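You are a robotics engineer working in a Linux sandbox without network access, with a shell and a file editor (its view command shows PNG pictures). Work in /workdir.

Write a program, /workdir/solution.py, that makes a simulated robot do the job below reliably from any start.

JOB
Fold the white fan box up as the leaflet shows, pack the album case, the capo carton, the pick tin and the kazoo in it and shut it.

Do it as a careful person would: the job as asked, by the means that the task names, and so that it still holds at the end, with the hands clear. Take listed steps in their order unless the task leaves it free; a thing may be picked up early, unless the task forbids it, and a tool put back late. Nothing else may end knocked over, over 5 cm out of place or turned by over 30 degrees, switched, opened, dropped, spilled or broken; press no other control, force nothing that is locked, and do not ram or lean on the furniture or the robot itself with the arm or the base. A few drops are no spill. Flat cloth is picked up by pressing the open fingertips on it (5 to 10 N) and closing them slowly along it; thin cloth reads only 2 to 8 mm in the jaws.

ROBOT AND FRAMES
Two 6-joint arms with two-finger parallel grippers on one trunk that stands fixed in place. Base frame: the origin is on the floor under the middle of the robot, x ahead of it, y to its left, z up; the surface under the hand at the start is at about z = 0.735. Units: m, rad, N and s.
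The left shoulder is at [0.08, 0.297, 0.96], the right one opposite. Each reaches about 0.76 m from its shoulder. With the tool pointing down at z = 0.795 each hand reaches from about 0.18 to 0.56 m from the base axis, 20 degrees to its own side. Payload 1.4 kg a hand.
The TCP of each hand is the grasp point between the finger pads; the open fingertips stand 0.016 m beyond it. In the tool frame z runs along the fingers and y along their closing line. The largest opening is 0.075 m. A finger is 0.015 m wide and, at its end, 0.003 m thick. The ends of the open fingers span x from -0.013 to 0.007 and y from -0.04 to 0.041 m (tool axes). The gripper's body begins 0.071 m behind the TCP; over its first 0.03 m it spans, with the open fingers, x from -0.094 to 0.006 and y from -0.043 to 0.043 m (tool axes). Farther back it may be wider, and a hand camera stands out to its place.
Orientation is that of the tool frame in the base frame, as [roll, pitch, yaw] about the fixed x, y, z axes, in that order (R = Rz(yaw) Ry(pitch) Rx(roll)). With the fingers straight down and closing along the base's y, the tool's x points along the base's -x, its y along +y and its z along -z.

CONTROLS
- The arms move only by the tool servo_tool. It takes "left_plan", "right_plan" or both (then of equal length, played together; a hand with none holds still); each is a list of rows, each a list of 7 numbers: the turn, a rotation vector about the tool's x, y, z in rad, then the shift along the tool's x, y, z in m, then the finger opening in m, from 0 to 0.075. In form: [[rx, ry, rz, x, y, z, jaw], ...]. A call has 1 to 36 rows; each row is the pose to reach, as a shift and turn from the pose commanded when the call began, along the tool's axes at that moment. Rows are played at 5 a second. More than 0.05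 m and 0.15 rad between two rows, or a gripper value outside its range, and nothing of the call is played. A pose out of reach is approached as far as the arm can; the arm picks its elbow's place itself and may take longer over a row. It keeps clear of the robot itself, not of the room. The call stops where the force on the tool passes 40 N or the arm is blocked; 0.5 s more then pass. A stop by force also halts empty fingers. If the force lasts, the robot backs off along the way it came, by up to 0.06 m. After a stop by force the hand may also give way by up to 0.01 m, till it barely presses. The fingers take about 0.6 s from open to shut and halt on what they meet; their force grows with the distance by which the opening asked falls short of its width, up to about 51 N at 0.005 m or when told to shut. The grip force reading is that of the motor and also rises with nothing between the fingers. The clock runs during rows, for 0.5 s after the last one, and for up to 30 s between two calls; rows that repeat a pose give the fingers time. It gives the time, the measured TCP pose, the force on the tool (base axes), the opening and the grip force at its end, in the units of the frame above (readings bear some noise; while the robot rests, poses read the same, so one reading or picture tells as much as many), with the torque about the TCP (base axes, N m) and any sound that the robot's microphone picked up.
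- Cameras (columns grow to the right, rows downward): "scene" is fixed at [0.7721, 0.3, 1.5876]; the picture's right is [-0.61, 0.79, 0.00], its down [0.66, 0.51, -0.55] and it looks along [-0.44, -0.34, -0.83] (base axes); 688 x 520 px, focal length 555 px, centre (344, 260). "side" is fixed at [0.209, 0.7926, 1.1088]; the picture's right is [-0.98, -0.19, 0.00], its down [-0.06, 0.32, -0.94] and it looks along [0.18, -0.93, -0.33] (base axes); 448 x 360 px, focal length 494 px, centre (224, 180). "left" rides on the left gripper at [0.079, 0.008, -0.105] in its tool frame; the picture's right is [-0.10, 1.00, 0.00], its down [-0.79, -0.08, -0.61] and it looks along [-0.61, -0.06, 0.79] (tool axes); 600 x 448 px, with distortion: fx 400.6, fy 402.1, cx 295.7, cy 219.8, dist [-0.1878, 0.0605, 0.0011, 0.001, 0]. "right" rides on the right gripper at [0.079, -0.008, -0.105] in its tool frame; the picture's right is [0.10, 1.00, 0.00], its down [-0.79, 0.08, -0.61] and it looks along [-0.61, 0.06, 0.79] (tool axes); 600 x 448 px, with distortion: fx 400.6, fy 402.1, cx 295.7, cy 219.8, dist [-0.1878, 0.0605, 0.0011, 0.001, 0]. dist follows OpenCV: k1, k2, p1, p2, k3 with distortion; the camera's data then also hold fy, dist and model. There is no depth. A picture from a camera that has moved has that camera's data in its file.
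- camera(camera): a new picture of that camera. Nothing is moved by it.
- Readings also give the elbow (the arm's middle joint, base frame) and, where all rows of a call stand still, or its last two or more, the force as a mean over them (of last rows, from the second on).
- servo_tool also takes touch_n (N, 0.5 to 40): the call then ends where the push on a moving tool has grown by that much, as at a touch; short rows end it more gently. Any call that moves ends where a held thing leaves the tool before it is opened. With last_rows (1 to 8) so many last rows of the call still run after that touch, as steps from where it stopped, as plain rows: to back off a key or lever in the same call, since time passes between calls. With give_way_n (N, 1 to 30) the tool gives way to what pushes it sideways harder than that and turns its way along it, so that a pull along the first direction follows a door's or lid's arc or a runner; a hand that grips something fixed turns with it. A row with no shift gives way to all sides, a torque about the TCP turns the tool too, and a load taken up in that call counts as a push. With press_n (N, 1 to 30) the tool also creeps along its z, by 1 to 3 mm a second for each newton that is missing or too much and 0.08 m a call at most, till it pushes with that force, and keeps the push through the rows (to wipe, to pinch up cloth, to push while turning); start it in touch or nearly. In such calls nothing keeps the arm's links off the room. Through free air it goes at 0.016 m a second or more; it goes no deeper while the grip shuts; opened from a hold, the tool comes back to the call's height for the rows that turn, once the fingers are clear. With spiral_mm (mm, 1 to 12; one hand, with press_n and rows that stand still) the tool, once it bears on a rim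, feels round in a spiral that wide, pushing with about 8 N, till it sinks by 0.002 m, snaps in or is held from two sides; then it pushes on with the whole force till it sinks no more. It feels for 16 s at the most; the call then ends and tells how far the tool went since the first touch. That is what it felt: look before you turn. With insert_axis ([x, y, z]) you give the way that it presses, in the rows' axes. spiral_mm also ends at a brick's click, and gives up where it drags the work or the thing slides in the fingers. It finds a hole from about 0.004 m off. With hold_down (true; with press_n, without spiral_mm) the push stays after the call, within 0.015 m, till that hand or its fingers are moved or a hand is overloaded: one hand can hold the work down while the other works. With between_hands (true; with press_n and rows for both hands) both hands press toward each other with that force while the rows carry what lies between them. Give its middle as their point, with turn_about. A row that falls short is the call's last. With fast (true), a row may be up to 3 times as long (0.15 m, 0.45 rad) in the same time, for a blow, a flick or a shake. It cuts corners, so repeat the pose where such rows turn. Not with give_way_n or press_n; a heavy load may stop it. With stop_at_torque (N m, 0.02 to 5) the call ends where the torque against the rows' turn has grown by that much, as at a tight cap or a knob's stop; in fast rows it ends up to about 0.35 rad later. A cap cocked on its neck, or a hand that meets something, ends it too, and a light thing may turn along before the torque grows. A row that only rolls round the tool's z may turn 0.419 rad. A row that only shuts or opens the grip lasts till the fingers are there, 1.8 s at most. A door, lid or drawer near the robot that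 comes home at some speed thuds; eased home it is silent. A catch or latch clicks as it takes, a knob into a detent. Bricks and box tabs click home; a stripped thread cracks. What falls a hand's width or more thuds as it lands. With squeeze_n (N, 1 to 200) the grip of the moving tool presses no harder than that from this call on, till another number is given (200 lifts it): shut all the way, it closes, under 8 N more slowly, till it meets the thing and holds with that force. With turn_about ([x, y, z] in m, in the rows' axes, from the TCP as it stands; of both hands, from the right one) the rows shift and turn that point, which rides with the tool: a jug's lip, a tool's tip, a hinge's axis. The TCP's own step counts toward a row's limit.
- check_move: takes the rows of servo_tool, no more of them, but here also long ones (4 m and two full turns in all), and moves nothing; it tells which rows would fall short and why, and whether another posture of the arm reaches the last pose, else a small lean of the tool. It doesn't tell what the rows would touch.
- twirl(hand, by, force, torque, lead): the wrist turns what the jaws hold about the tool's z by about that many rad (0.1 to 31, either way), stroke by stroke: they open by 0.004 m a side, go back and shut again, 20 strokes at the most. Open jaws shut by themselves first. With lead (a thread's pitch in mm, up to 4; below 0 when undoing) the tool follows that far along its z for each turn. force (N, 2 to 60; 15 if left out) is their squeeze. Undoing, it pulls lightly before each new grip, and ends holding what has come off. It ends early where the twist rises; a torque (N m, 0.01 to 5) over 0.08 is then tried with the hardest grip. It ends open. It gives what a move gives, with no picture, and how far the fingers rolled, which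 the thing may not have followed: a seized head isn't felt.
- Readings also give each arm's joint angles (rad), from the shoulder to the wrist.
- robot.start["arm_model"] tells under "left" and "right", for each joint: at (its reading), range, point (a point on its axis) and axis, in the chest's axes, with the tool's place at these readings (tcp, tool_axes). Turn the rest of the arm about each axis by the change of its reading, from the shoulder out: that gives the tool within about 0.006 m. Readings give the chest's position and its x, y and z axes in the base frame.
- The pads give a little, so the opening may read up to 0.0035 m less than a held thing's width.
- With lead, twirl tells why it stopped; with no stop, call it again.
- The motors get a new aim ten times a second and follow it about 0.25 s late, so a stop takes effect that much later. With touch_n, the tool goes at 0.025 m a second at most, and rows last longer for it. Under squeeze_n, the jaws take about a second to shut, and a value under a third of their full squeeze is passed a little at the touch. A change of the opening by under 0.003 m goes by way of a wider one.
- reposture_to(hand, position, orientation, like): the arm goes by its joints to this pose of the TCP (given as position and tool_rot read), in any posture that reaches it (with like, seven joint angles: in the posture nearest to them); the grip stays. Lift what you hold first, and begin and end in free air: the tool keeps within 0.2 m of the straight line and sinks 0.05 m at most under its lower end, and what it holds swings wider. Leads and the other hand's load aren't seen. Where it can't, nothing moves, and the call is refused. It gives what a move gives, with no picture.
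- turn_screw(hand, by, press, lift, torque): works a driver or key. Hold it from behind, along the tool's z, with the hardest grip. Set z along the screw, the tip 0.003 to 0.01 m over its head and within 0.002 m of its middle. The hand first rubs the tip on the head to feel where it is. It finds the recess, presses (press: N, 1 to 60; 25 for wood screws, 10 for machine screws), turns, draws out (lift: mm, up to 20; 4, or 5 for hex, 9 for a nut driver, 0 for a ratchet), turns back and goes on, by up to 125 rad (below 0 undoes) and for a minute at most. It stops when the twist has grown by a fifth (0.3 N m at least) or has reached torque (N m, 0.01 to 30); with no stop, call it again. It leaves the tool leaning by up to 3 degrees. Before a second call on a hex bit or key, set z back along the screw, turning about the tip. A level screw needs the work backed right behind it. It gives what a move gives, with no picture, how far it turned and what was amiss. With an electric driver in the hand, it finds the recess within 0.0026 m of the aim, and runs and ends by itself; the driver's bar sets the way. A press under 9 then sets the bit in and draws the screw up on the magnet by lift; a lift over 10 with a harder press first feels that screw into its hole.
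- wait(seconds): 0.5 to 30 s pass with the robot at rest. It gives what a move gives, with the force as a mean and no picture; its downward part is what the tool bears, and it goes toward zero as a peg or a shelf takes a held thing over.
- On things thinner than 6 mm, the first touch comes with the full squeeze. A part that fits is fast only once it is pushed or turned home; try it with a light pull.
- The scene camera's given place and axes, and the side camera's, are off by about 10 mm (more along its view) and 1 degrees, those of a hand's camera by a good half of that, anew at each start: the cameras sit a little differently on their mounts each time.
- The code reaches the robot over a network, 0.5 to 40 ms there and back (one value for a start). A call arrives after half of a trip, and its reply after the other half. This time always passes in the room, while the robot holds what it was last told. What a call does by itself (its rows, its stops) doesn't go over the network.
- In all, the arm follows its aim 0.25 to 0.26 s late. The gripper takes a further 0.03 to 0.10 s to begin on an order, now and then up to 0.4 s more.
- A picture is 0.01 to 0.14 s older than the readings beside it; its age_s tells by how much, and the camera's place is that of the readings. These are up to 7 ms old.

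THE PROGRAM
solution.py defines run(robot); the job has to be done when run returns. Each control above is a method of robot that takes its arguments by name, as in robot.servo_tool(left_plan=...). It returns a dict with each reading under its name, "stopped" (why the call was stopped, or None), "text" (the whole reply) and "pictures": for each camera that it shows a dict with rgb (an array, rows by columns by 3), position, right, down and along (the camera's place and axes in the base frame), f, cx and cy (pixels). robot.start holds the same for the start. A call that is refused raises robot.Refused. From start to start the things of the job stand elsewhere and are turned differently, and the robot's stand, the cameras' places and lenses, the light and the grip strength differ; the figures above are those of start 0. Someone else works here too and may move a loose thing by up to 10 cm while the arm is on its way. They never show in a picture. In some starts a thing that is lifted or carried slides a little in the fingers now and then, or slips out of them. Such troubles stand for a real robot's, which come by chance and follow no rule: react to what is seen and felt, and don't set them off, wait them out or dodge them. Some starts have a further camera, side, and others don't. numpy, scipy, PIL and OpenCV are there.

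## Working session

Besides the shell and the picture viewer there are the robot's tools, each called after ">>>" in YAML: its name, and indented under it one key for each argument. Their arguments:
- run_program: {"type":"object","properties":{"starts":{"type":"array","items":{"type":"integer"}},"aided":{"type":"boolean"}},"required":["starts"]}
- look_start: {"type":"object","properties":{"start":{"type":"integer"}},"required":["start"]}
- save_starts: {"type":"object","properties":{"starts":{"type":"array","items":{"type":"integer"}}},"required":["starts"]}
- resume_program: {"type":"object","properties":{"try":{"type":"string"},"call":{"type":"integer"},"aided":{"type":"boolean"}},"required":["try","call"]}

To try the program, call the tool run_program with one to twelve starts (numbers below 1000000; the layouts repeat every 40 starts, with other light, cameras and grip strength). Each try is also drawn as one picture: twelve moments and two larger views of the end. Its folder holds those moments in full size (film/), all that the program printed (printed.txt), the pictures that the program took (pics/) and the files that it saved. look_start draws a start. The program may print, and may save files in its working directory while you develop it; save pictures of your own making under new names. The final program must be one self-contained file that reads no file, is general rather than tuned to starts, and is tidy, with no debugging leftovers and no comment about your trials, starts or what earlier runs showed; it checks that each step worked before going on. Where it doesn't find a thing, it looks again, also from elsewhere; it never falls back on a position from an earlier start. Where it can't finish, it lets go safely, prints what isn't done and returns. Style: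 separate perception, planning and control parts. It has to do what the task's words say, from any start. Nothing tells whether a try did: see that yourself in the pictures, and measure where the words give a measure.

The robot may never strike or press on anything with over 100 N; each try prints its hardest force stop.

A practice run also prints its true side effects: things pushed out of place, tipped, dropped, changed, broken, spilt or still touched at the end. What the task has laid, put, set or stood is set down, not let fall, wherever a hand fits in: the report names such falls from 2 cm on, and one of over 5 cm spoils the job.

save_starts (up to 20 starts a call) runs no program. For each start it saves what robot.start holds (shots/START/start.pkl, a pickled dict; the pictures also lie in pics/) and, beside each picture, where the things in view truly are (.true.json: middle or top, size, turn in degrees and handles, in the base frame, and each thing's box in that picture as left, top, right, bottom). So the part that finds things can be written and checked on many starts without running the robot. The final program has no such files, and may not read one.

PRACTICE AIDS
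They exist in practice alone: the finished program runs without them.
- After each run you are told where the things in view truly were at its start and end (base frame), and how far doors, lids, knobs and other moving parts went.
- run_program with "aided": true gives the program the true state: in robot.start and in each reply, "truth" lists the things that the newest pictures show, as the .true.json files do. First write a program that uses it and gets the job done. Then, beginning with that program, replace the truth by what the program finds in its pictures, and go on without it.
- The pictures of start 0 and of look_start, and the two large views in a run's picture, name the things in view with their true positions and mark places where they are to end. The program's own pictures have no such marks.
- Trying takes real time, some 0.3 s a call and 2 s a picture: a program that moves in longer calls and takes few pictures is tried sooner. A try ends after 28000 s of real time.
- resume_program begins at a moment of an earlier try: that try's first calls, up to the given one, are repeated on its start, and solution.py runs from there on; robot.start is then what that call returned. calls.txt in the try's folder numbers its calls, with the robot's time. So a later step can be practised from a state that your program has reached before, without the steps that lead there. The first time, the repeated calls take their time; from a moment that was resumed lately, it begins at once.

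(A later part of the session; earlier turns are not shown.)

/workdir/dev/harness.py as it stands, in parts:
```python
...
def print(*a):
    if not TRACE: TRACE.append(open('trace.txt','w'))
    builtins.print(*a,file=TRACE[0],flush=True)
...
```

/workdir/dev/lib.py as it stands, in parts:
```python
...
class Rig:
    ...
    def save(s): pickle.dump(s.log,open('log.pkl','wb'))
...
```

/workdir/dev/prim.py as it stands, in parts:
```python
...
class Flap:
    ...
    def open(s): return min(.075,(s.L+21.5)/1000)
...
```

```bash
cd /workdir; cat src/n_pack.py; cat src/o_job.py
```

```text
from l_worker import *
# ======================================================================================================================
# Skills: packing
# ======================================================================================================================


class Packer(Worker):
    def __init__(self, robot):
        super().__init__(robot)
        self.goods = {}       # where each good was last seen
        self.handled = []     # the name of a good for each time that it was reached for
        self.released = {}    # where in the box each good was let go of
        self.settled = {list(GOODS)[-1]}   # the goods that may stay wherever they lie in the box

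    # ---- Looking

    def note_good(self, good, view, middle, span):
        sighting = sight_resting_good(self.tracker.belief, self.planner.room, view, good, middle, span)
        if sighting:
            self.goods[good.name] = sighting.frame
        return sighting

    def views_of_goods(self, is_box_first):
        """Pictures from one place after another, each with the middle and the span of the area that it shows."""
        board, box = self.planner.room.board[:3, 3], self.tracker.box[:3, 3]
        at_box = [("left", box), ("right", box)]
        at_board = [("left", board), ("left", (board + box) / 2)]
        around = [("right", box - 150 * Y), ("left", board + 130 * Y),
                  ("left", board - 100 * X), ("left", board + 100 * X)]
        for hand, middle in (at_box + at_board if is_box_first else at_board + at_box) + around:
            spot = apply(inverse(self.tracker.box), middle)[:2]
            worth, parts = self.choose(looking_task(hand, -20 * SIDE[hand], -10, 0, spot, 170, OPEN_BOX))
            if worth > 0:
                self.hover(parts)
                yield self.rig.view(hand), middle, 220
        yield from ((view, (board + box) / 2, 380) for view in self.search_views())

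    def find_good(self, good):
        for view, middle, span in self.views_of_goods(good.name in self.handled):
            for other in GOODS.values():
                if other.name not in self.goods:
                    self.note_good(other, view, middle, span)
            if good.name in self.goods:
                return
        if good.name not in self.released:
            raise Unfinished(f"the {good.name} can't be found")
        # It was let go of in the box and lies nowhere else, so it's hidden in there.
        self.goods[good.name] = self.tracker.box @ self.released[good.name]

    def is_packed(self, good):
        """Whether a good was last seen in the box, and in its slot as long as that matters."""
        if good.name not in self.goods:
            return False
        frame = inverse(self.tracker.box) @ self.goods[good.name]
        points, wanted = apply(frame, good.corners), apply(good.place_in_box, good.corners)
        if good.name in self.settled or self.handled.count(good.name) > 1:
            return block_distance(points, *PACKING_SPACE).max() < 8
        miss = np.linalg.norm(points[:, None] - wanted, axis=-1).min(1).max()
        return block_distance(points, *PACKING_SPACE).max() < 0 and miss < 22

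    def aim_at_good(self, picker, view):
        """The picker for the good as the hand sees it now; None if the good isn't under the hand."""
        good, expected = picker.good, self.goods.pop(picker.good.name)
        sighting = self.note_good(good, view, expected[:3, 3], 130)
        if not sighting:
            return None
        seen = picker.over(inverse(self.tracker.box) @ sighting.frame)
        distance, angle = separation(picker.rest, seen.rest)
        return seen if distance < 15 and angle < 12 else None

    def neighbours(self, good, view):
        """Points on the rims of the goods that a view shows around a good, in the box frame."""
        middle, rims = self.goods[good.name][:3, 3], [np.empty((0, 3))]
        for other in GOODS.values():
            sighting = other != good and sight_resting_good(self.tracker.belief, self.planner.room,
                                                            view, other, middle, 100)
            if sighting:
                rims.append(apply(inverse(self.tracker.box) @ sighting.frame, other.rim))
        return np.vstack(rims)

    # ---- Handling

    def holds_good(self, handler):
        return 10 < self.rig.width(handler.hand) < handler.good.size[0] + 9 and self.rig.grip_force(handler.hand) > 5

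    def is_down(self, handler):
        """Whether the fingertips have reached what the good lies on."""
        return self.felt(handler, handler.tip())[1] < handler.tip_height + 11

    def get_over(self, good):
        """Brings a hand close over a good. Returns its parts for taking and placing it; none if it's packed already."""
        for _ in range(5):
            if good.name not in self.goods:
                self.find_good(good)
                if self.is_packed(good):
                    return ()
            parts = self.planner.plan_handling(good, self.goods[good.name])
            if not parts:
                del self.goods[good.name]
                break
            self.hover(parts[:1])
            view = self.rig.view(parts[0].hand)
            picker = self.aim_at_good(parts[0], view)
            if self.is_packed(good):
                return ()
            if picker:
                picker = picker.beside(self.neighbours(good, view))
                self.do((picker, picker.approach()))
                closer = self.aim_at_good(picker, self.rig.view(picker.hand))
                if closer:
                    return closer, parts[1].following(closer)
                self.do((picker, [picker.hover()]))
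        raise Interrupted(f"no hand can get at the {good.name}")

    def take_good(self, picker):
        self.handled.append(picker.good.name)
        lag = self.lag(picker) * [1, 1, 0]
        for shift in (0, 3, -3):
            aimed = picker.moved(lag + shift * picker.rest[:3, 0])
            self.do((aimed, aimed.touch_down()))
            if self.is_down(picker):
                break
        else:
            raise Interrupted(f"a finger finds no room beside the {picker.good.name}")
        self.do((aimed, aimed.close()), squeeze=picker.SQUEEZE)
        if not self.await_grip(picker, picker.SQUEEZE / 2) or not self.holds_good(picker):
            raise Interrupted(f"the {picker.good.name} isn't between the fingers")
        self.released.pop(picker.good.name, None)

    def carry_good(self, handler, ways):
        self.looked = set()
        self.rig.move({handler.hand: ways}, self.tracker.box, holding=True)
        if not self.holds_good(handler):
            raise Interrupted(f"the {handler.good.name} has slipped out of the fingers")

    def set_down(self, placer, dodges=(0,)):
        aimed = placer
        for dodge in dodges:
            before, aimed = aimed, placer.moved(dodge * placer.rest[:3, 0])
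            self.carry_good(aimed, [before.at(36, stride=12), aimed.at(36, stride=12), Way(rows=1)])
            aimed = aimed.moved(self.lag(aimed) * [1, 1, 0])
            self.carry_good(aimed, aimed.touch_down())
            if self.is_down(aimed):
                break
        self.goods[placer.good.name] = self.tracker.box @ aimed.rest
        self.do((aimed, aimed.let_go(self.rig.width(placer.hand))))

    def bring_to_box(self, picker, placer):
        planned = self.tracker.box
        self.carry_good(placer, self.planner.way_over(picker, placer))
        self.tracker.unsettle(2, 0.7, 0.5)
        if not self.sees_box(placer.hand) and not self.sees_box("scene"):
            raise Interrupted("the box isn't in sight")
        if separation(planned, self.tracker.box)[0] > 10:
            self.carry_good(placer, [placer.at(HIGH_CARRY), Way(rows=2)])
        self.set_down(placer, placer.good.dodges)
        self.released[placer.good.name] = placer.rest

    def put_back(self, picker, origin):
        """Sets a good that can't be brought to its slot down where it was taken from."""
        picker = picker.over(inverse(self.tracker.box) @ origin)
        here = inverse(self.tracker.box) @ self.rig.measured(picker.hand)
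        lifted = Way(shifted(here, max(0, HIGH_CARRY + 20 - here[2, 3]) * Z), [], 0)
        self.carry_good(picker, [lifted, picker.at(HIGH_CARRY)])
        self.set_down(picker)

    def pack(self, name):
        good, names = GOODS[name], list(GOODS)
        self.make_room(name, [self.planner.stages[other][0] for other in names[names.index(name):]])
        parts = self.get_over(good)
        if not parts:
            return True
        picker, placer = parts
        self.take_good(picker)
        origin = self.goods[name]
        try:
            self.bring_to_box(picker, placer)
        except Interrupted:
            if self.holds_good(picker):
                self.put_back(picker, origin)
            raise
        view, expected = self.rig.view(placer.hand), self.goods.pop(name)
        self.tracker.unsettle(3, 1, 0.5)
        self.tracker.correct([view])
        self.note_good(good, view, expected[:3, 3], 100)
        return self.is_packed(good)

    def check_contents(self, _):
        """Looks for all goods anew, and packs those that don't lie in the box."""
        self.goods.clear()
        self.settled = set(GOODS)
        for name, good in GOODS.items():
            if name not in self.goods:
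                self.find_good(good)
        strays = [name for name, good in GOODS.items() if not self.is_packed(good)]
        return all([self.pack(name) for name in strays])
from m_fold import *
from n_pack import *
# ======================================================================================================================
# The job
# ======================================================================================================================


class Job(BoxFolder, Packer):
    def __init__(self, robot):
        super().__init__(robot)
        self.steps = []       # those that are left, each with its name, its skill and its number of tries

    def list_steps(self):
        place = self.tracker.belief["box"]
        walls = sorted(WALLS_UP, key=lambda name: -self.planner.rate(self.planner.stages[name], place))
        self.planner.stages = {name: self.planner.stages[name] for name in (*walls, *self.planner.stages)}
        return ([(name, self.stand_panel_up, 16) for name in walls] + [(name, self.fold_ear, 5) for name in EARS]
                + [("front wall", self.raise_front_wall, 4), ("wall top", self.crease_wall_top, 4)]
                + [("inner wall", self.lock_front, 8), ("back wall", self.fold_back_wall, 5)]
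                + [(name, self.stand_panel_up, 18) for name in (*WINGS, "flap")] + [("wings", self.check_wings, 6)]
                + [("tray", self.set_tray_down, 4)] + [(name, self.pack, 6) for name in GOODS]
                + [("contents", self.check_contents, 3), ("lid", self.shut_lid, 4)])

    def insist(self, name, skill, tries):
        """Repeats a skill until it tells that its step is done."""
        is_upset = False
        for _ in range(tries):
            try:
                if is_upset:
                    self.back_off()
                    self.look("scene", *HANDS)
                    is_upset = False
                if skill(name):
                    return
            except Interrupted:
                self.failed += self.busy
                is_upset = True
        raise Unfinished(f"the step with the {name} didn't succeed")

    def work(self):
        if not self.steps:
            self.survey()
            self.steps = self.list_steps()
        while self.steps:
            self.insist(*self.steps[0])
            del self.steps[0]

    def clear_hands(self):
        """Lets go of everything and parks the hands."""
        self.back_off()
        with suppress(Interrupted):
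            if self.planner.room:
                self.go_to({})


def run(robot):
    job = Job(robot)
    try:
        job.work()
        print("The box is folded, packed and shut.")
    except Unfinished as reason:
        print(f"Stopped, as {reason}. Not done: {', '.join(step[0] for step in job.steps) or 'all steps'}.")
    job.clear_hands()
```

View /tmp/ends113b.png

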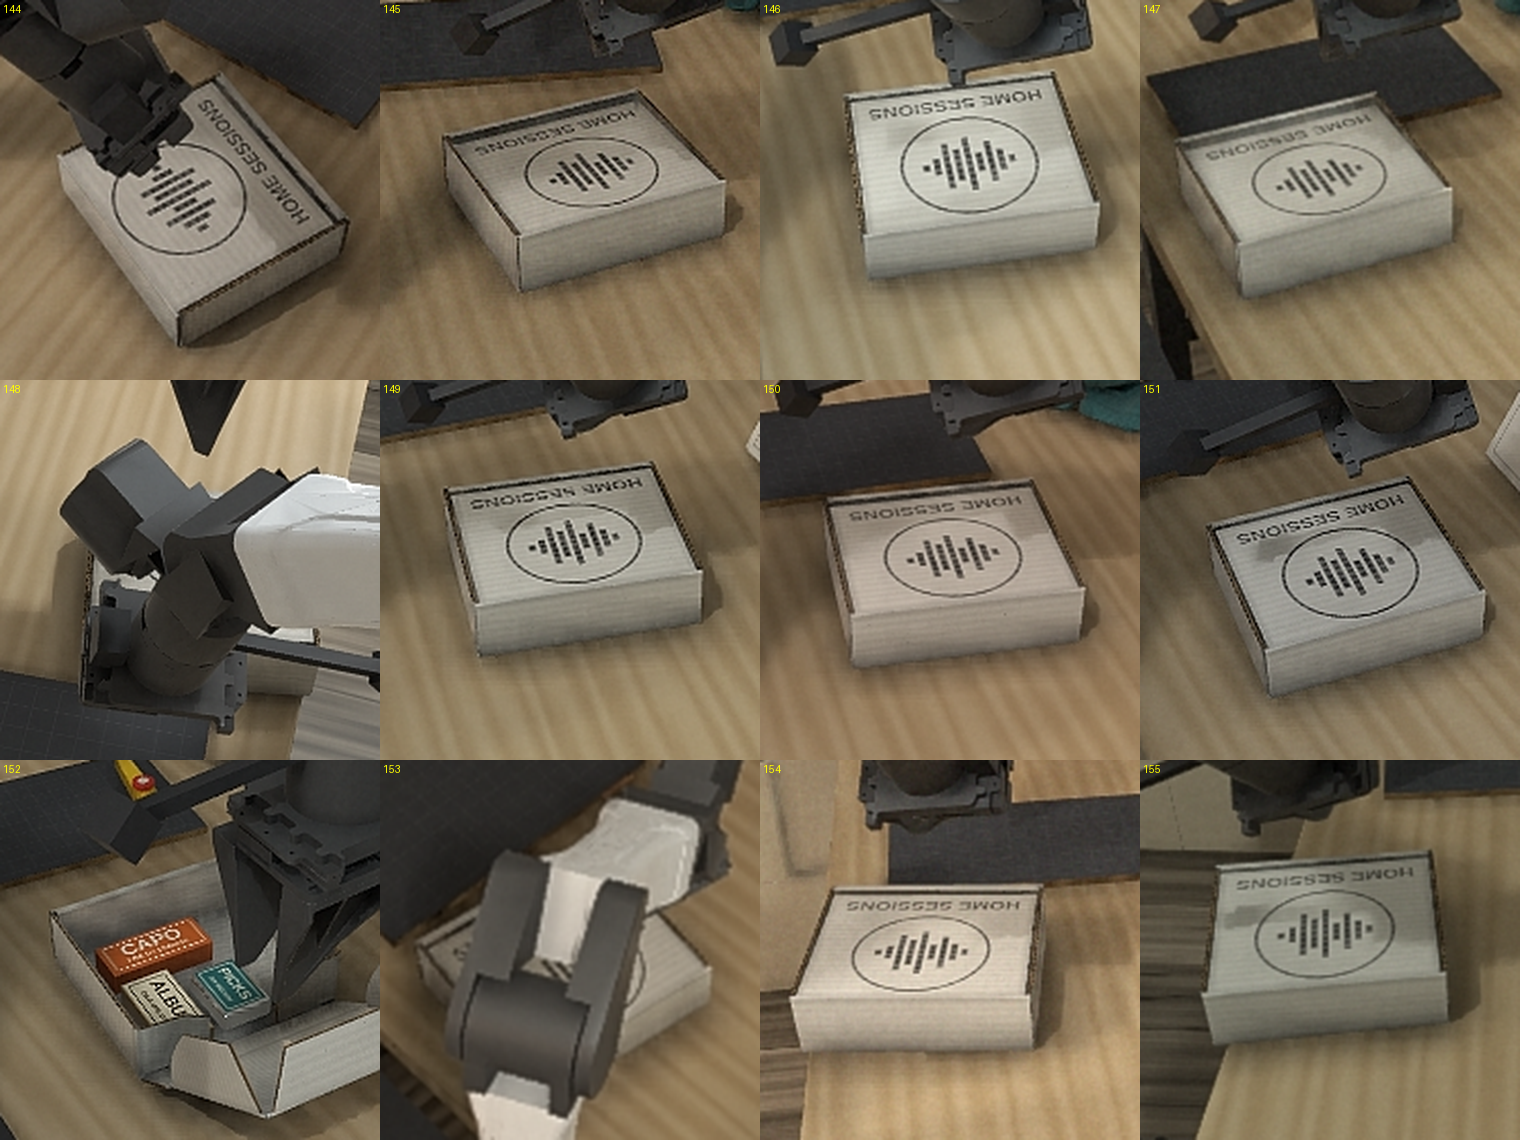

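```bash
cd /workdir; python - <<'E'
from PIL import Image
import glob
fs=sorted(glob.glob('runs/113_start152/pics/*.png'))[-8:]
print(fs)
W=Image.new('RGB',(4*500,2*374))
for i,f in enumerate(fs):
    W.paste(Image.open(f).resize((500,374)),((i%4)*500,(i//4)*374))
W.save('/tmp/k152.png')
E
cat src/g_goods.py; grep -n "plan_handling" -A45 src/j_planner.py | head -90
```

```text
['runs/113_start152/pics/675_left.png', 'runs/113_start152/pics/677_left.png', 'runs/113_start152/pics/680_left.png', 'runs/113_start152/pics/682_left.png', 'runs/113_start152/pics/684_left.png', 'runs/113_start152/pics/687_left.png', 'runs/113_start152/pics/689_left.png', 'runs/113_start152/pics/691_left.png']
from d_goods import *
from f_room import *
# ======================================================================================================================
# Perception: the goods
# ======================================================================================================================

FINE_CELL = 2


@dataclass
class Sighting:
    frame: np.ndarray
    score: float           # how well the patch stands out, from 0 to 1


def disc(diameter):
    return cv2.getStructuringElement(cv2.MORPH_ELLIPSE, (diameter, diameter))


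def likeness_map(colour, white, sharpness, good):
    """From 0 to 1, how much each mm of a plane looks like a good, by the logs of its colours and of a white."""
    tints = colour[..., :2] - colour[..., 1:]
    misses = np.min([(((tints - tint[:2]) / tint[2:]) ** 2).sum(-1) for tint in good.tints], 0)
    tinted = cv2.morphologyEx(np.exp(-0.25 * misses ** 1.5).astype(np.float32), cv2.MORPH_CLOSE, disc(7))
    if not good.ink:
        return tinted
    green = colour[..., 1]
    ground = cv2.morphologyEx(green, cv2.MORPH_OPEN if good.ink > 0 else cv2.MORPH_CLOSE, disc(7))
    bright = np.clip((np.maximum(ground, green) - white + 1) / 0.3, 0, 1)
    glare = np.clip((ground - np.log(245)) / 0.04, 0, 1)
    printed = np.clip(2 * (green - ground) / (good.ink * sharpness * (1 - 0.6 * glare)) - 1, 0, 1) * bright
    if good.ink > 0:
        return tinted * cv2.dilate(printed, disc(31))
    # The pale good has the tint of the table and the card, so only the patch that its print encloses counts.
    patch = cv2.morphologyEx(printed, cv2.MORPH_CLOSE, disc(15)) * np.maximum(tinted, glare)
    return cv2.morphologyEx(patch.astype(np.float32), cv2.MORPH_OPEN, disc(15))


def top_view(belief, view, frame, cells):
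    """For a grid of points in a frame: the logs of their colours and of a white, the sharpness, and which are seen."""
    eye = inverse(frame) @ camera_pose(belief, view)
    local = within(eye, cells)
    pixels = view.pixels(local)
    pixels_a_mm = view.focal[0] / length(eye[:3, 3])
    colour = np.log(cv2.GaussianBlur(view.rgb.astype(np.float32), (0, 0), max(0.7, 0.35 * pixels_a_mm)) + 8)
    seen = view.inside(pixels, 1) & (local[..., 2] > 30) & (view.read(free_pixels(belief, view, 2), pixels) > 0.5)
    return view.read(colour, pixels), np.percentile(colour[..., 1], 90), min(1.0, 0.8 * pixels_a_mm), seen


def rim_distance(good, points, place):
    """Signed distance of points from the outline of a good at x, y and yaw."""
    half = np.array(good.size[:2]) / 2
    return block_distance((points[..., :2] - place[:2]) @ turn(Z, place[2])[:2, :2], -half, half)


def footprint_filter(good, yaw):
    """Takes the mean within a good's outline, less the mean in a ring around it."""
    steps = FINE_CELL * np.arange(-36, 37)
    distances = rim_distance(good, grid(steps, steps), np.array([0, 0, yaw])).reshape(len(steps), -1)
    inside, ring = distances < -1, (distances > 4) & (distances < 12)
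    return (inside / inside.sum() - ring / ring.sum()).astype(np.float32)


def centred(good, points, values, place):
    """The place of a patch near a rough one, by its middle and its long axis, and the points that belong to it."""
    for _ in range(3):
        weights = np.clip(values - 0.15, 1e-6, 0.5) * (rim_distance(good, points, place) < 8)
        spread = np.cov(points[:, :2].T, aweights=weights)
        yaw = angle_of(spread[1, 1] - spread[0, 0], -2 * spread[0, 1]) / 2
        place = np.r_[np.average(points[:, :2], 0, weights), place[2] + np.clip(wrap(yaw - place[2], 180), -4, 4)]
    return place, weights > 0.5 * weights.max()


def completed(good, points, is_patch, is_hidden, place, eye):
    """The place of a good by the ends of its patch, which may taper or be hidden on one side."""
    axes, sight = turn(Z, place[2])[:2, :2], np.r_[place[:2], good.tint_height] - eye
    local, shift = (points[:, :2] - place[:2]) @ axes, np.zeros(2)
    sizes = good.size[:2] + 2 * (good.size[2] - good.tint_height) * np.abs(sight[:2] @ axes / sight[2])
    for axis in (0, 1):
        ends = np.percentile(local[is_patch, axis], (1, 99))
        lack, in_line = max(0, sizes[axis] - np.ptp(ends)), np.abs(local[:, 1 - axis]) < good.size[1 - axis] / 2
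        beyond = [in_line & (np.abs(local[:, axis] - middle) < lack / 2) for middle in ends + [-lack / 2, lack / 2]]
        before, after = (is_hidden[strip].sum() / (strip.sum() + 1) for strip in beyond)
        shift[axis] = ends.mean() + lack / 2 * (after - before) / max(after + before, 0.3)
    return place + np.r_[axes @ shift, 0]


def sight_good(belief, view, good, frame, span, is_open=lambda point: True):
    """Looks for a good that stands on the x-y plane of a frame, within a span of its origin, at open points."""
    steps = np.arange(-span - 70, span + 71)
    cells = grid(steps, steps, [good.tint_height]).reshape(len(steps), len(steps), 3)
    *looks, seen = top_view(belief, view, frame, cells)
    values, cells, seen = (array[::FINE_CELL, ::FINE_CELL]
                           for array in (likeness_map(*looks, good) * seen, cells, seen))
    yaws = np.arange(0, 180, 10)
    scores = np.array([cv2.filter2D(values, -1, footprint_filter(good, yaw)) for yaw in yaws])
    distances = np.linalg.norm(cells[..., :2], axis=-1) / span
    best = scores.max(0) * (distances <= 1) * is_open(apply(frame, cells))
    row, column = np.unravel_index((best * (1 - 0.25 * distances)).argmax(), best.shape)
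    if best[row, column] < 0.33:
        return None
    near = np.linalg.norm(cells - cells[row, column], axis=-1) < 75
    place = np.r_[cells[row, column, :2], yaws[scores[:, row, column].argmax()]]
    place, is_patch = centred(good, cells[near], values[near], place)
    eye = apply(inverse(frame), camera_pose(belief, view)[:3, 3])
    behind_card, _ = card_on_rays(panel_frames(inverse(frame) @ box_frame(belief), fold_angles(belief)),
                                  eye, cells[near])
    place = completed(good, cells[near], is_patch, behind_card | ~seen[near], place, eye)
    return Sighting(frame @ pose(turn(Z, place[2]), (*place[:2], 0)), best[row, column])


def sight_resting_good(belief, room, view, good, middle, span):
    """The same for a good on the table, on the board or in the box, near a point."""
    plane = pose(position=(*middle[:2], room.ground(middle)))
    sighting = sight_good(belief, view, good, plane, span, room.is_open)
    if sighting:
        sight = apply(sighting.frame, good.tint_height * Z) - camera_pose(belief, view)[:3, 3]
        rise = room.ground(sighting.frame[:3, 3]) - plane[2, 3]
        sighting.frame = shifted(sighting.frame, sight / sight[2] * rise)
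    return sighting
267:    def plan_handling(self, good, frame):
268-        """The best parts to pick a good from a frame and to set it into its slot; none if no hand can do both."""
269-        box, options = self.tracker.box, [(-14.0, ())]
270-        for task in (self.stages[good.name][0], placing_task(good, "right")):
271-            parts = task.teams[0][0]
272-            for lean in {part.stance.lean for part in parts}:
273-                placing = replace(task, teams=[[[part for part in parts if part.stance.lean == lean]]])
274-                worth, (placer,) = self.choose(placing, box[None])
275-                if worth > 0:
276-                    other, (picker,) = self.choose(picking_task(good, inverse(box) @ frame, placer), box[None])
277-                    both = min(worth, other) * (1 + 0.02 * (worth + other)) if other > 0 else other
278-                    options.append((both, (picker, placer)))
279-            if max(worth for worth, _ in options) > 0:
280-                break
281-        return max(options, key=lambda option: option[0])[1]
282-
283-    def way_over(self, start, end):
284-        """A way between two places of a good that stays low but over the box, and turns the way that the wrist can."""
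285-        tools = [handler.at(HIGH_CARRY - handler.rest[2, 3]).tool for handler in (start, end)]
286-        spin = place_of(tools[1] @ inverse(tools[0]))[2]
287-        path = max((spun_between(*tools, degrees) for degrees in (spin, spin - 360 * np.sign(spin))),
288-                   key=lambda poses: min(-40, reach_margin(joints_for(start.hand, self.tracker.box @ poses)).min()))
289-        gaps = np.linalg.norm(card_points(self.tracker.folds)[:, :2] - path[:, None, :2, 3], axis=-1).min(1)
290-        first, *ways = (Way(shifted(tool, dip * Z), stride=25)
291-                        for tool, dip in zip(path, np.interp(gaps, (95, 130), (0, LOW_CARRY - HIGH_CARRY))))
292-        return [start.at(3, (0, 0), rows=2), start.at(22, stride=12), replace(first, stride=12), *ways, Way(rows=2)]
293-
294-    def rate(self, tasks, place):
295-        return min(self.choose(task, on_table([place]))[0] for task in tasks)
296-
297-    def best_place(self, tasks, later, folds, by_dragging):
298-        """The worth and the place of the box, folded as it is, that is best for tasks and good for the later stages."""
299-        worths = np.min([self.room_margins(folds, on_table(PLACES))] + [self.hopes(task) for task in tasks], 0)
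300-        steps = PLACES - self.tracker.belief["box"]
301-        if by_dragging:
302-            turns = np.abs(steps[:, 2])
303-            worths[(turns > turns.min() + 1) | (np.hypot(*steps[:, :2].T) <= LEAST_DRAG)] = -np.inf
304-        gains, lasting = -0.005 * np.linalg.norm(steps * [1, 1, 4], axis=1), worths
305-        for stage in later:
306-            lasting = np.min([lasting] + [self.hopes(task) for task in stage], 0)
307-            gains += 0.2 * np.clip(lasting, 0, 15)
308-        best = (-np.inf, -np.inf, None)
309-        for index in np.argsort(-(worths + gains))[:12]:
310-            if worths[index] + gains[index] <= best[0]:
311-                break
312-            worth = min(worths[index], self.rate(tasks, PLACES[index]))
```

View /tmp/k152.png

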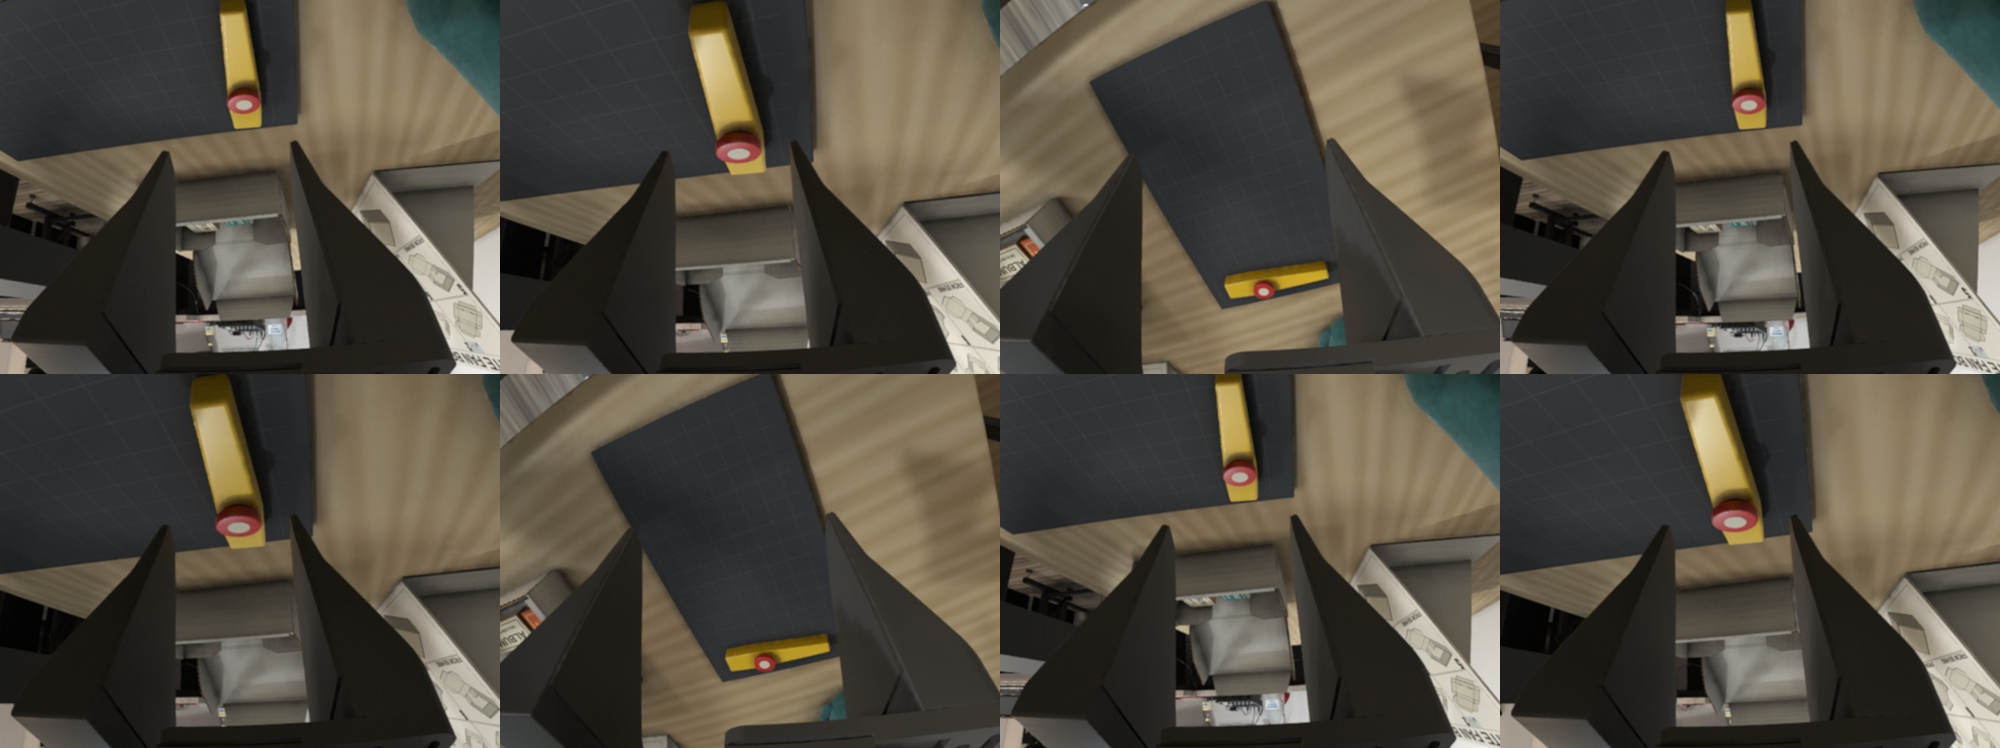

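```bash
cd /workdir; cat dev/mkpkl.py; cat dev/stub.sh; cat src/d_goods.py; grep -n "class Room" -A95 src/f_room.py; grep -n "class View" -A50 src/e_vision.py; grep -n "def camera_pose" -A12 src/e_vision.py; grep -n "def free_pixels" -A25 src/e_vision.py
```

```text
"""mkpkl.py run step call out: a checkpoint in the middle of a step"""
import sys,pickle; sys.path[:0]=['/workdir/src','/workdir/dev']; sys.dont_write_bytecode=True
from o_job import *
run,step,n,out=sys.argv[1],sys.argv[2],int(sys.argv[3]),sys.argv[4]
st=pickle.load(open(f'/workdir/runs/{run}/{step}.pkl','rb')); L=pickle.load(open(f'/workdir/runs/{run}/log.pkl','rb'))
c=[c for c in L['calls'] if c['n']==n][0]; c=dict(c,r=[x for x in L['calls'] if x['n']<=n and 'left_tool_rot' in x['r']][-1]['r']); nxt=[c for c in L['calls'] if c['n']==n+1][0]
lk=[l for l in L['looks'] if l['n']>n][0]
tr=pickle.loads(lk['tracker']); tr['belief'].mean[:]=nxt['belief']
st['tracker']=tr; st['n']=n; st['readings']=c['r']; st['th']=lk['th']
for h in HANDS:
    t=tool_reading(c['r'],h); st['arms'][h]=ArmState(t,joints_for(h,t),min(c['r'][h+'_width']*1e3,WIDEST),in_step=False)
pickle.dump(st,open(out,'wb')); print(c['name'],c['at'],nxt['at'],c['truth'],fold_angles(tr['belief']))
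#!/bin/bash
printf "import sys; sys.path.insert(0,'/workdir/dev'); import harness\ndef run(robot): harness.launch(robot, $1)\n" > /workdir/solution.py
from b_arm import *
from c_box import *
# ======================================================================================================================
# Model of the goods
# ======================================================================================================================


@dataclass(frozen=True)
class Good:
    """A block. Its frame lies under its middle, with x across it and y along it."""
    name: str
    size: tuple
    tints: tuple           # for each colour, the logs of red over green and of green over blue, and their spreads
    tint_height: float     # of the middle of what has these tints: its top, or its top and sides
    ink: float             # by how much its print is at least brighter than the ground, as a log
    slot: tuple            # u, v and yaw of its place in the box
    dodges: tuple          # shifts across it that are tried in turn while it doesn't get down to the floor

    @property
    def corners(self):
        return corners((-0.5, -0.5, 0), (0.5, 0.5, 1)) * self.size

    @property
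    def rim(self):
        return block_points((-self.size[0] / 2, -self.size[1] / 2, 0), (self.size[0] / 2, self.size[1] / 2, 0), 5)

    @property
    def place_in_box(self):
        return pose(turn(Z, self.slot[2]), (*self.slot[:2], CARD))


# The slots leave room for the fingers beside each good when they are filled in this order, and for the wings and flap.
# A kazoo that finds no room on the floor is laid on top of the others.
GOODS = {good.name: good for good in (
    Good("album case", (44, 80, 20), ((0.09, 0.19, 0.11, 0.13),), 20, -0.22, (-42, -37, 0), (0,)),
    Good("capo carton", (40, 95, 22), ((0.62, 0.55, 0.17, 0.2),), 11, 0.3, (-21, 33, 90), (0, 5)),
    Good("pick tin", (46, 62, 18), ((-0.38, 0.05, 0.17, 0.14),), 18, 0.45, (14, -37, 0), (0, 6)),
    Good("kazoo", (21, 114, 15), ((0.19, 1.1, 0.15, 0.29), (0.9, 0.17, 0.17, 0.13)), 7, 0, (58, -4, 0), (0, 6, -36)))}
PACKING_SPACE = ((-84, -92, -10), (84, 68, 52))
71:class Room:
72-    """The table's near edge, the goods board and a map of the other things that stand on the table."""
73-
74-    def __init__(self, belief, views, board):
75-        self.board = on_table(board)
76-        cells = grid(MAP_X, MAP_Y, [TABLE_Z]).reshape(len(MAP_X), len(MAP_Y), 3)
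77-        blank = np.any([PANELS[name].covers(within(frame, cells)) for name, frame in
78-                        panel_frames(box_frame(belief), {}).items()], 0)
79-        known = grown(blank, 15) | (block_distance(within(self.board, cells), BOARD_LOW, BOARD_HIGH) < 35)
80-        beside_blank = grown(blank, 60) & ~known
81-        votes, steps, sights = np.zeros(blank.shape), np.zeros(len(MAP_X)), np.zeros(len(MAP_X))
82-        for view in views:
83-            colour = np.log(cv2.GaussianBlur(view.rgb.astype(np.float32), (0, 0), 1.2) + 8)
84-            colour, seen = sampled(view, camera_pose(belief, view), colour, free_pixels(belief, view), cells)
85-            if min((seen & beside_blank).sum(), (seen & blank).sum()) < 50:
86-                continue
87-            warmth = colour[..., 0] - colour[..., 2]
88-            wood, card = np.median(warmth[seen & beside_blank]), np.median(warmth[seen & blank])
89-            seen &= ~known
90-            votes += np.where(np.abs((warmth - wood) / (wood - card) - 0.25) < 0.55, 1, -1) * seen
91-            across = seen[3:] & seen[:-3] & (MAP_Y < 400)
92-            steps[2:-1] += (np.clip(colour[3:, :, 0] - colour[:-3, :, 0], -0.3, 0.3) / 0.3 * across).sum(1)
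93-            sights[2:-1] += across.sum(1)
94-        # The floor is darker than the table. Where that step doesn't show, the table counts only up to the board.
95-        board_end = board[0] + BOARD_LOW[0]
96-        steps = steps / (sights + 20) * (MAP_X < board_end - 20) * (MAP_X > board_end - 100)
97-        self.edge = MAP_X[steps.argmax()] if steps.max() > 0.25 else board_end - 30
98-        things = ((votes < 0) & (MAP_X > self.edge + 100)[:, None]).astype(np.uint8)
99-        things = cv2.morphologyEx(things, cv2.MORPH_CLOSE, np.ones((3, 3)))
100-        things = cv2.morphologyEx(things, cv2.MORPH_OPEN, np.ones((7, 7)))
101-        self.distances = CELL * (cv2.distanceTransform(1 - things, cv2.DIST_L2, 3).clip(0, 99)
102-                                 - cv2.distanceTransform(things, cv2.DIST_L2, 3))
103-
104-    def thing_distance(self, points):
105-        """How far points are from the other things, which are low or lean back."""
106-        rows = np.clip((points[..., 0] - MAP_X[0]) / CELL + 0.5, 0, len(MAP_X) - 1).astype(int)
107-        columns = np.clip((points[..., 1] - MAP_Y[0]) / CELL + 0.5, 0, len(MAP_Y) - 1).astype(int)
108-        return self.distances[rows, columns] + 0.3 * (points[..., 2] - TABLE_Z)
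109-
110-    def is_open(self, points):
111-        """Whether points are over the table, where none of the other things stands."""
112-        return (self.thing_distance(points) > 0) & (points[..., 0] > self.edge)
113-
114-    def clearance(self, points):
115-        """How far points are from the board, its goods and the other things."""
116-        local = within(self.board, points)
117-        return np.minimum.reduce([self.thing_distance(points), block_distance(local, BOARD_LOW, BOARD_HIGH),
118-                                  block_distance(local, *GOODS_ZONE)])
119-
120-    def ground(self, point):
121-        """The height of the board or the table under a point."""
122-        on_board = (np.abs(apply(inverse(self.board), point)[:2]) < BOARD_HIGH[:2]).all()
123-        return TABLE_Z + BOARD_HIGH[2] * on_board
13:class View:
14-    """One picture with its lens, its camera's nominal pose and the arms' readings."""
15-
16-    def __init__(self, camera, picture, readings):
17-        self.camera = camera
18-        self.rgb = np.asarray(picture["rgb"], np.uint8)
19-        self.height, self.width = self.rgb.shape[:2]
20-        self.focal = np.array([picture["f"], picture.get("fy", picture["f"])], float)
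21-        self.centre = np.array([picture["cx"], picture["cy"]], float) - 0.5
22-        self.distortion = np.array(picture.get("dist", np.zeros(5)), float)
23-        left, _, right = np.linalg.svd(np.column_stack([picture["right"], picture["down"], picture["along"]]))
24-        self.nominal = pose(left @ right, 1000 * np.array(picture["position"]))
25-        self.tools = {hand: tool_reading(readings, hand) for hand in HANDS}
26-        self.joints = {hand: joints_for(hand, self.tools[hand]) for hand in HANDS}
27-        self.openings = {hand: 1000 * readings[hand + "_width"] for hand in HANDS}
28-        colour = cv2.GaussianBlur(self.rgb.astype(np.float32), (0, 0), 0.7) + 6
29-        self.light = (colour[..., 1] + colour[..., 2]) / 2
30-        self.level = cv2.blur(cv2.dilate(self.light, np.ones((9, 9))), (5, 5)) + 15
31-        self.blueness = cv2.GaussianBlur((colour[..., 2] - colour[..., 0]) / self.level, (0, 0), 0.6)
32-
33-    def pixels(self, points):
34-        """Where points given in the camera's frame show."""
35-        depth = np.maximum(points[..., 2], 1e-3)
36-        x, y = points[..., 0] / depth, points[..., 1] / depth
37-        if self.distortion.any():
38-            k1, k2, p1, p2, k3 = self.distortion
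39-            radius = np.minimum(x * x + y * y, 2.0)
40-            scale = 1 + radius * (k1 + radius * (k2 + radius * k3))
41-            x, y = (x * scale + 2 * p1 * x * y + p2 * (radius + 2 * x * x),
42-                    y * scale + 2 * p2 * x * y + p1 * (radius + 2 * y * y))
43-        return np.stack([x, y], -1) * self.focal + self.centre
44-
45-    def inside(self, pixels, border=4):
46-        return ((pixels > border) & (pixels < [self.width - 1 - border, self.height - 1 - border])).all(-1)
47-
48-    def read(self, image, pixels):
49-        """The image's values at a grid of pixels."""
50-        pixels = pixels.astype(np.float32)
51-        return cv2.remap(image, pixels[..., 0], pixels[..., 1], cv2.INTER_LINEAR, borderMode=cv2.BORDER_REPLICATE)
52-
53-
54-BRIGHT_INSIDE, ANY_STEP, DARK_INSIDE = 1, 0, -1
55-
56-
57-@dataclass
58-class Edges:
59-    """Points on a model's edges as one camera should see them."""
60-    points: np.ndarray     # in the base frame
61-    pixels: np.ndarray
62-    normals: np.ndarray    # outward, in the picture
63-    gains: np.ndarray      # pixels along the normal for each mm that the point moves along the base axes
324:def camera_pose(belief, view):
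325-    error = belief[view.camera]
326-    nominal = view.nominal
327-    if view.camera in HANDS:
328-        mount = inverse(view.tools[view.camera]) @ nominal
329-        nominal = true_posture(belief, view.camera, view.joints[view.camera]).tool @ mount
330-    return nominal @ pose(rotation(error[:3]), error[3:])
331-
332-
333-def box_frame(belief):
334-    return on_table(belief["box"])
335-
336-
405:def free_pixels(belief, view, margin=None):
406-    """1 where no part of the robot stands in the picture, within a margin of pixels, else 0."""
407-    to_camera = inverse(camera_pose(belief, view))
408-    mask = np.ones((view.height, view.width), np.float32)
409-    pieces = [] if view.camera in HANDS else [corners(*MOUNTING_PLATE)]
410-    for hand in HANDS:
411-        links = true_posture(belief, hand, view.joints[hand]).links
412-        pieces += [apply(links["tool"], piece) for piece in hand_outline(view.openings[hand])]
413-        if hand != view.camera:
414-            pieces += [apply(links[link], corners(low, high)) for link, low, high in ARM_BLOCKS]
415-    for piece in pieces:
416-        local = apply(to_camera, piece)
417-        local = local[local[:, 2] > 20]
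418-        if len(local) > 2:
419-            outline = np.clip(view.pixels(local), -3000, 3000).astype(np.int32)
420-            cv2.fillConvexPoly(mask, cv2.convexHull(outline), 0)
421-    margin = margin or (10 if view.camera in HANDS else 5)
422-    return cv2.erode(mask, np.ones((2 * margin + 1,) * 2))
423-
424-
425-def card_pixels(belief, view):
426-    """1 where the box should show in the picture, else 0."""
427-    to_camera = inverse(camera_pose(belief, view))
428-    mask = np.zeros((view.height, view.width), np.uint8)
429-    for name, frame in panel_frames(box_frame(belief), fold_angles(belief)).items():
430-        local = apply(to_camera @ frame,
```

```bash
cd /workdir; ls runs/113_start152 runs/113_start148/film; cat runs/113_start152/pics/691_left.json; ls dev; grep -n "class Handler" -A85 src/i_styles.py
```

```text
runs/113_start148/film:
00_0s.png
01_45s.png
02_85s.png
03_164s.png
04_265s.png
05_435s.png
06_665s.png
07_736s.png
08_830s.png
09_916s.png
10_1018s.png
11_1175s.png

runs/113_start152:
calls.txt
film
film.png
pics
printed.txt
solution.py
{"position": [0.5445, 0.2799, 0.852], "right": [0.9598, -0.2801, -0.0173], "down": [-0.0893, -0.3634, 0.9273], "along": [-0.2661, -0.8885, -0.3739], "f": 400.6, "cx": 295.7, "cy": 219.8, "fy": 402.1, "dist": [-0.1878, 0.0605, 0.0011, 0.001, 0], "model": "radial", "age_s": 0.108}__pycache__
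build.py
built_106.py
built_111.py
coll.py
dry.py
dry2.py
dry_all.txt
ed.py
ends.py
ends2.py
fit0.pkl
fit0.py
fit1.py
good_111.py
goods0.py
goods1.py
goods2.py
h_lift.py
harness.py
kin.py
layouts.py
lc.py
lib.py
mkpkl.py
mkstate.py
model.py
mont.py
names.py
over.py
plot.py
prim.py
probe.py
rg.py
rl.py
rooms.pkl
state.pkl
stub.sh
t_59.py
t_again.py
t_all.py
t_arm.py
t_cal.py
t_doubt.py
t_ear.py
t_ears.py
t_fing.py
t_fing2.py
t_geo.py
t_goods.py
t_goods2.py
t_hist.py
t_inbox.py
t_kaz.py
t_lidw.py
t_mode.py
t_mode2.py
t_multi.py
t_near.py
t_over.py
t_pack.py
t_plan.py
t_prior.py
t_probe.py
t_rl.py
t_roll.py
t_room.py
t_seat.py
t_seen.py
t_shift.py
t_stat.py
t_stat2.py
t_tin.py
t_track.py
topv.py
v
vis.py
wrap.py
x_held.py
x_lift.py
x_mid.py
x_red.py
x_roll.py
x_v.py
665:class Handler(StancePart):
666-    """Takes a good across its width, or sets it down.
667-
668-    The fingertips reach down to what it lies on, so its underside stays level with them.
669-    """
670-    at_goods = True
671-    SQUEEZE = 20
672-
673-    def __init__(self, good, stance, tilt, gap):
674-        super().__init__(stance, 0.3 * abs(stance.lean - 15) + 0.6 * abs(tilt))
675-        self.good, self.tilt, self.gap, self.opening = good, tilt, gap, good.size[0] + 2 * gap
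676-        self.tip_height = good.size[0] / 2 * abs(sin(tilt))
677-        self.rest, self.offset = stance.frame, np.zeros(3)     # the good's frame, and the fingers' middle in it
678-
679-    def over(self, frame):
680-        """The same for the good at another frame, or at that frame turned round."""
681-        twin, is_turned = copy.copy(self), frame[:3, 0] @ self.rest[:3, 0] < 0
682-        twin.rest = frame @ pose(turn(Z, 180 * is_turned))
683-        StancePart.__init__(twin, replace(self.stance, frame=twin.rest @ pose(position=self.offset)), self.cost)
684-        return twin
685-
686-    def moved(self, shift):
687-        return self.over(shifted(self.rest, shift))
688-
689-    def gripping(self, along, gaps):
690-        """The same at a place along the good, with a gap between each finger and it."""
691-        twin = copy.copy(self)
692-        twin.offset, twin.opening = np.array([(gaps[1] - gaps[0]) / 2, along, 0]), self.good.size[0] + sum(gaps)
693-        return twin.over(self.rest)
694-
695-    def beside(self, obstacles):
696-        """The same with the fingers where they have most room between the good and these points."""
697-        x, y, _ = within(self.rest, obstacles).T
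698-        options = []
699-        for along in self.good.size[1] * np.array([0, -0.17, 0.17, -0.33, 0.33]):
700-            rooms = np.array([np.min(side * x[(np.abs(y - along) < 16) & (side * x > 0)], initial=99)
701-                              for side in (-1, 1)])
702-            gaps = np.clip((rooms - self.good.size[0] / 2 - 3) / 2, 2, self.gap)
703-            options.append((min(*gaps, 10) - 0.1 * abs(along), along, gaps))
704-        return self.gripping(*max(options, key=lambda option: option[0])[1:])
705-
706-    def following(self, picker):
707-        """The same for the good as a picker has taken it."""
708-        return self.gripping(picker.offset[1] * picker.stance.facing * self.stance.facing, (self.gap, self.gap))
709-
710-    def at(self, height, force=None, **options):
711-        """With the lower fingertip at a height. Above the goods the hand comes and goes the way it's tilted."""
712-        x = -max(0, height - 25) * sin(self.tilt) / cos(self.tilt)
713-        return self.way(x, height + self.tip_height, self.tilt, self.tip(), force, **options)
714-
715-    def crowding(self):
716-        """How far the fingers, which thicken upward, push the side walls or the front wall aside in the box."""
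717-        u, v, z = apply(self.at(0).tool, blade_points(self.opening)).T
718-        return max(0, np.maximum(np.abs(u) - SIDE_CREASE + 2, v - END_CREASE + 9)[z < 53].max())
719-
720-    def in_view(self, height, **options):
721-        """At a height, and so far back that the camera sees the good."""
722-        way = self.at(height, **options)
723-        return replace(way, tool=shifted(way.tool, (height - 22) * (way.tool[:3, :3] @ [0.35, 0, -1]) * [1, 1, 0]))
724-
725-    def hover(self):
726-        return self.in_view(100, jaw=self.opening, pushes=[])
727-
728-    def approach(self):
729-        return [self.in_view(42, stride=15, jaw=self.opening), Way(rows=2)]
730-
731-    def touch_down(self):
732-        return [self.at(25, (0, 0), stride=10), self.at(4, stride=8), self.at(0, (0, -1.2), rows=2), Way(rows=2)]
733-
734-    def close(self):
735-        return [Way(jaw=0, rows=7)]
736-
737-    def let_go(self, width):
738-        opening = max(width, self.good.size[0]) + 6
739-        return [Way(jaw=opening, rows=4), self.at(3, (0, 0), rows=2),
740-                self.at(30, stride=8), self.at(65), self.in_view(110)]
741-
742-    def preview(self):
743-        return [self.hover(), self.at(65), self.at(25), self.at(0, (0, -1.2))]
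```

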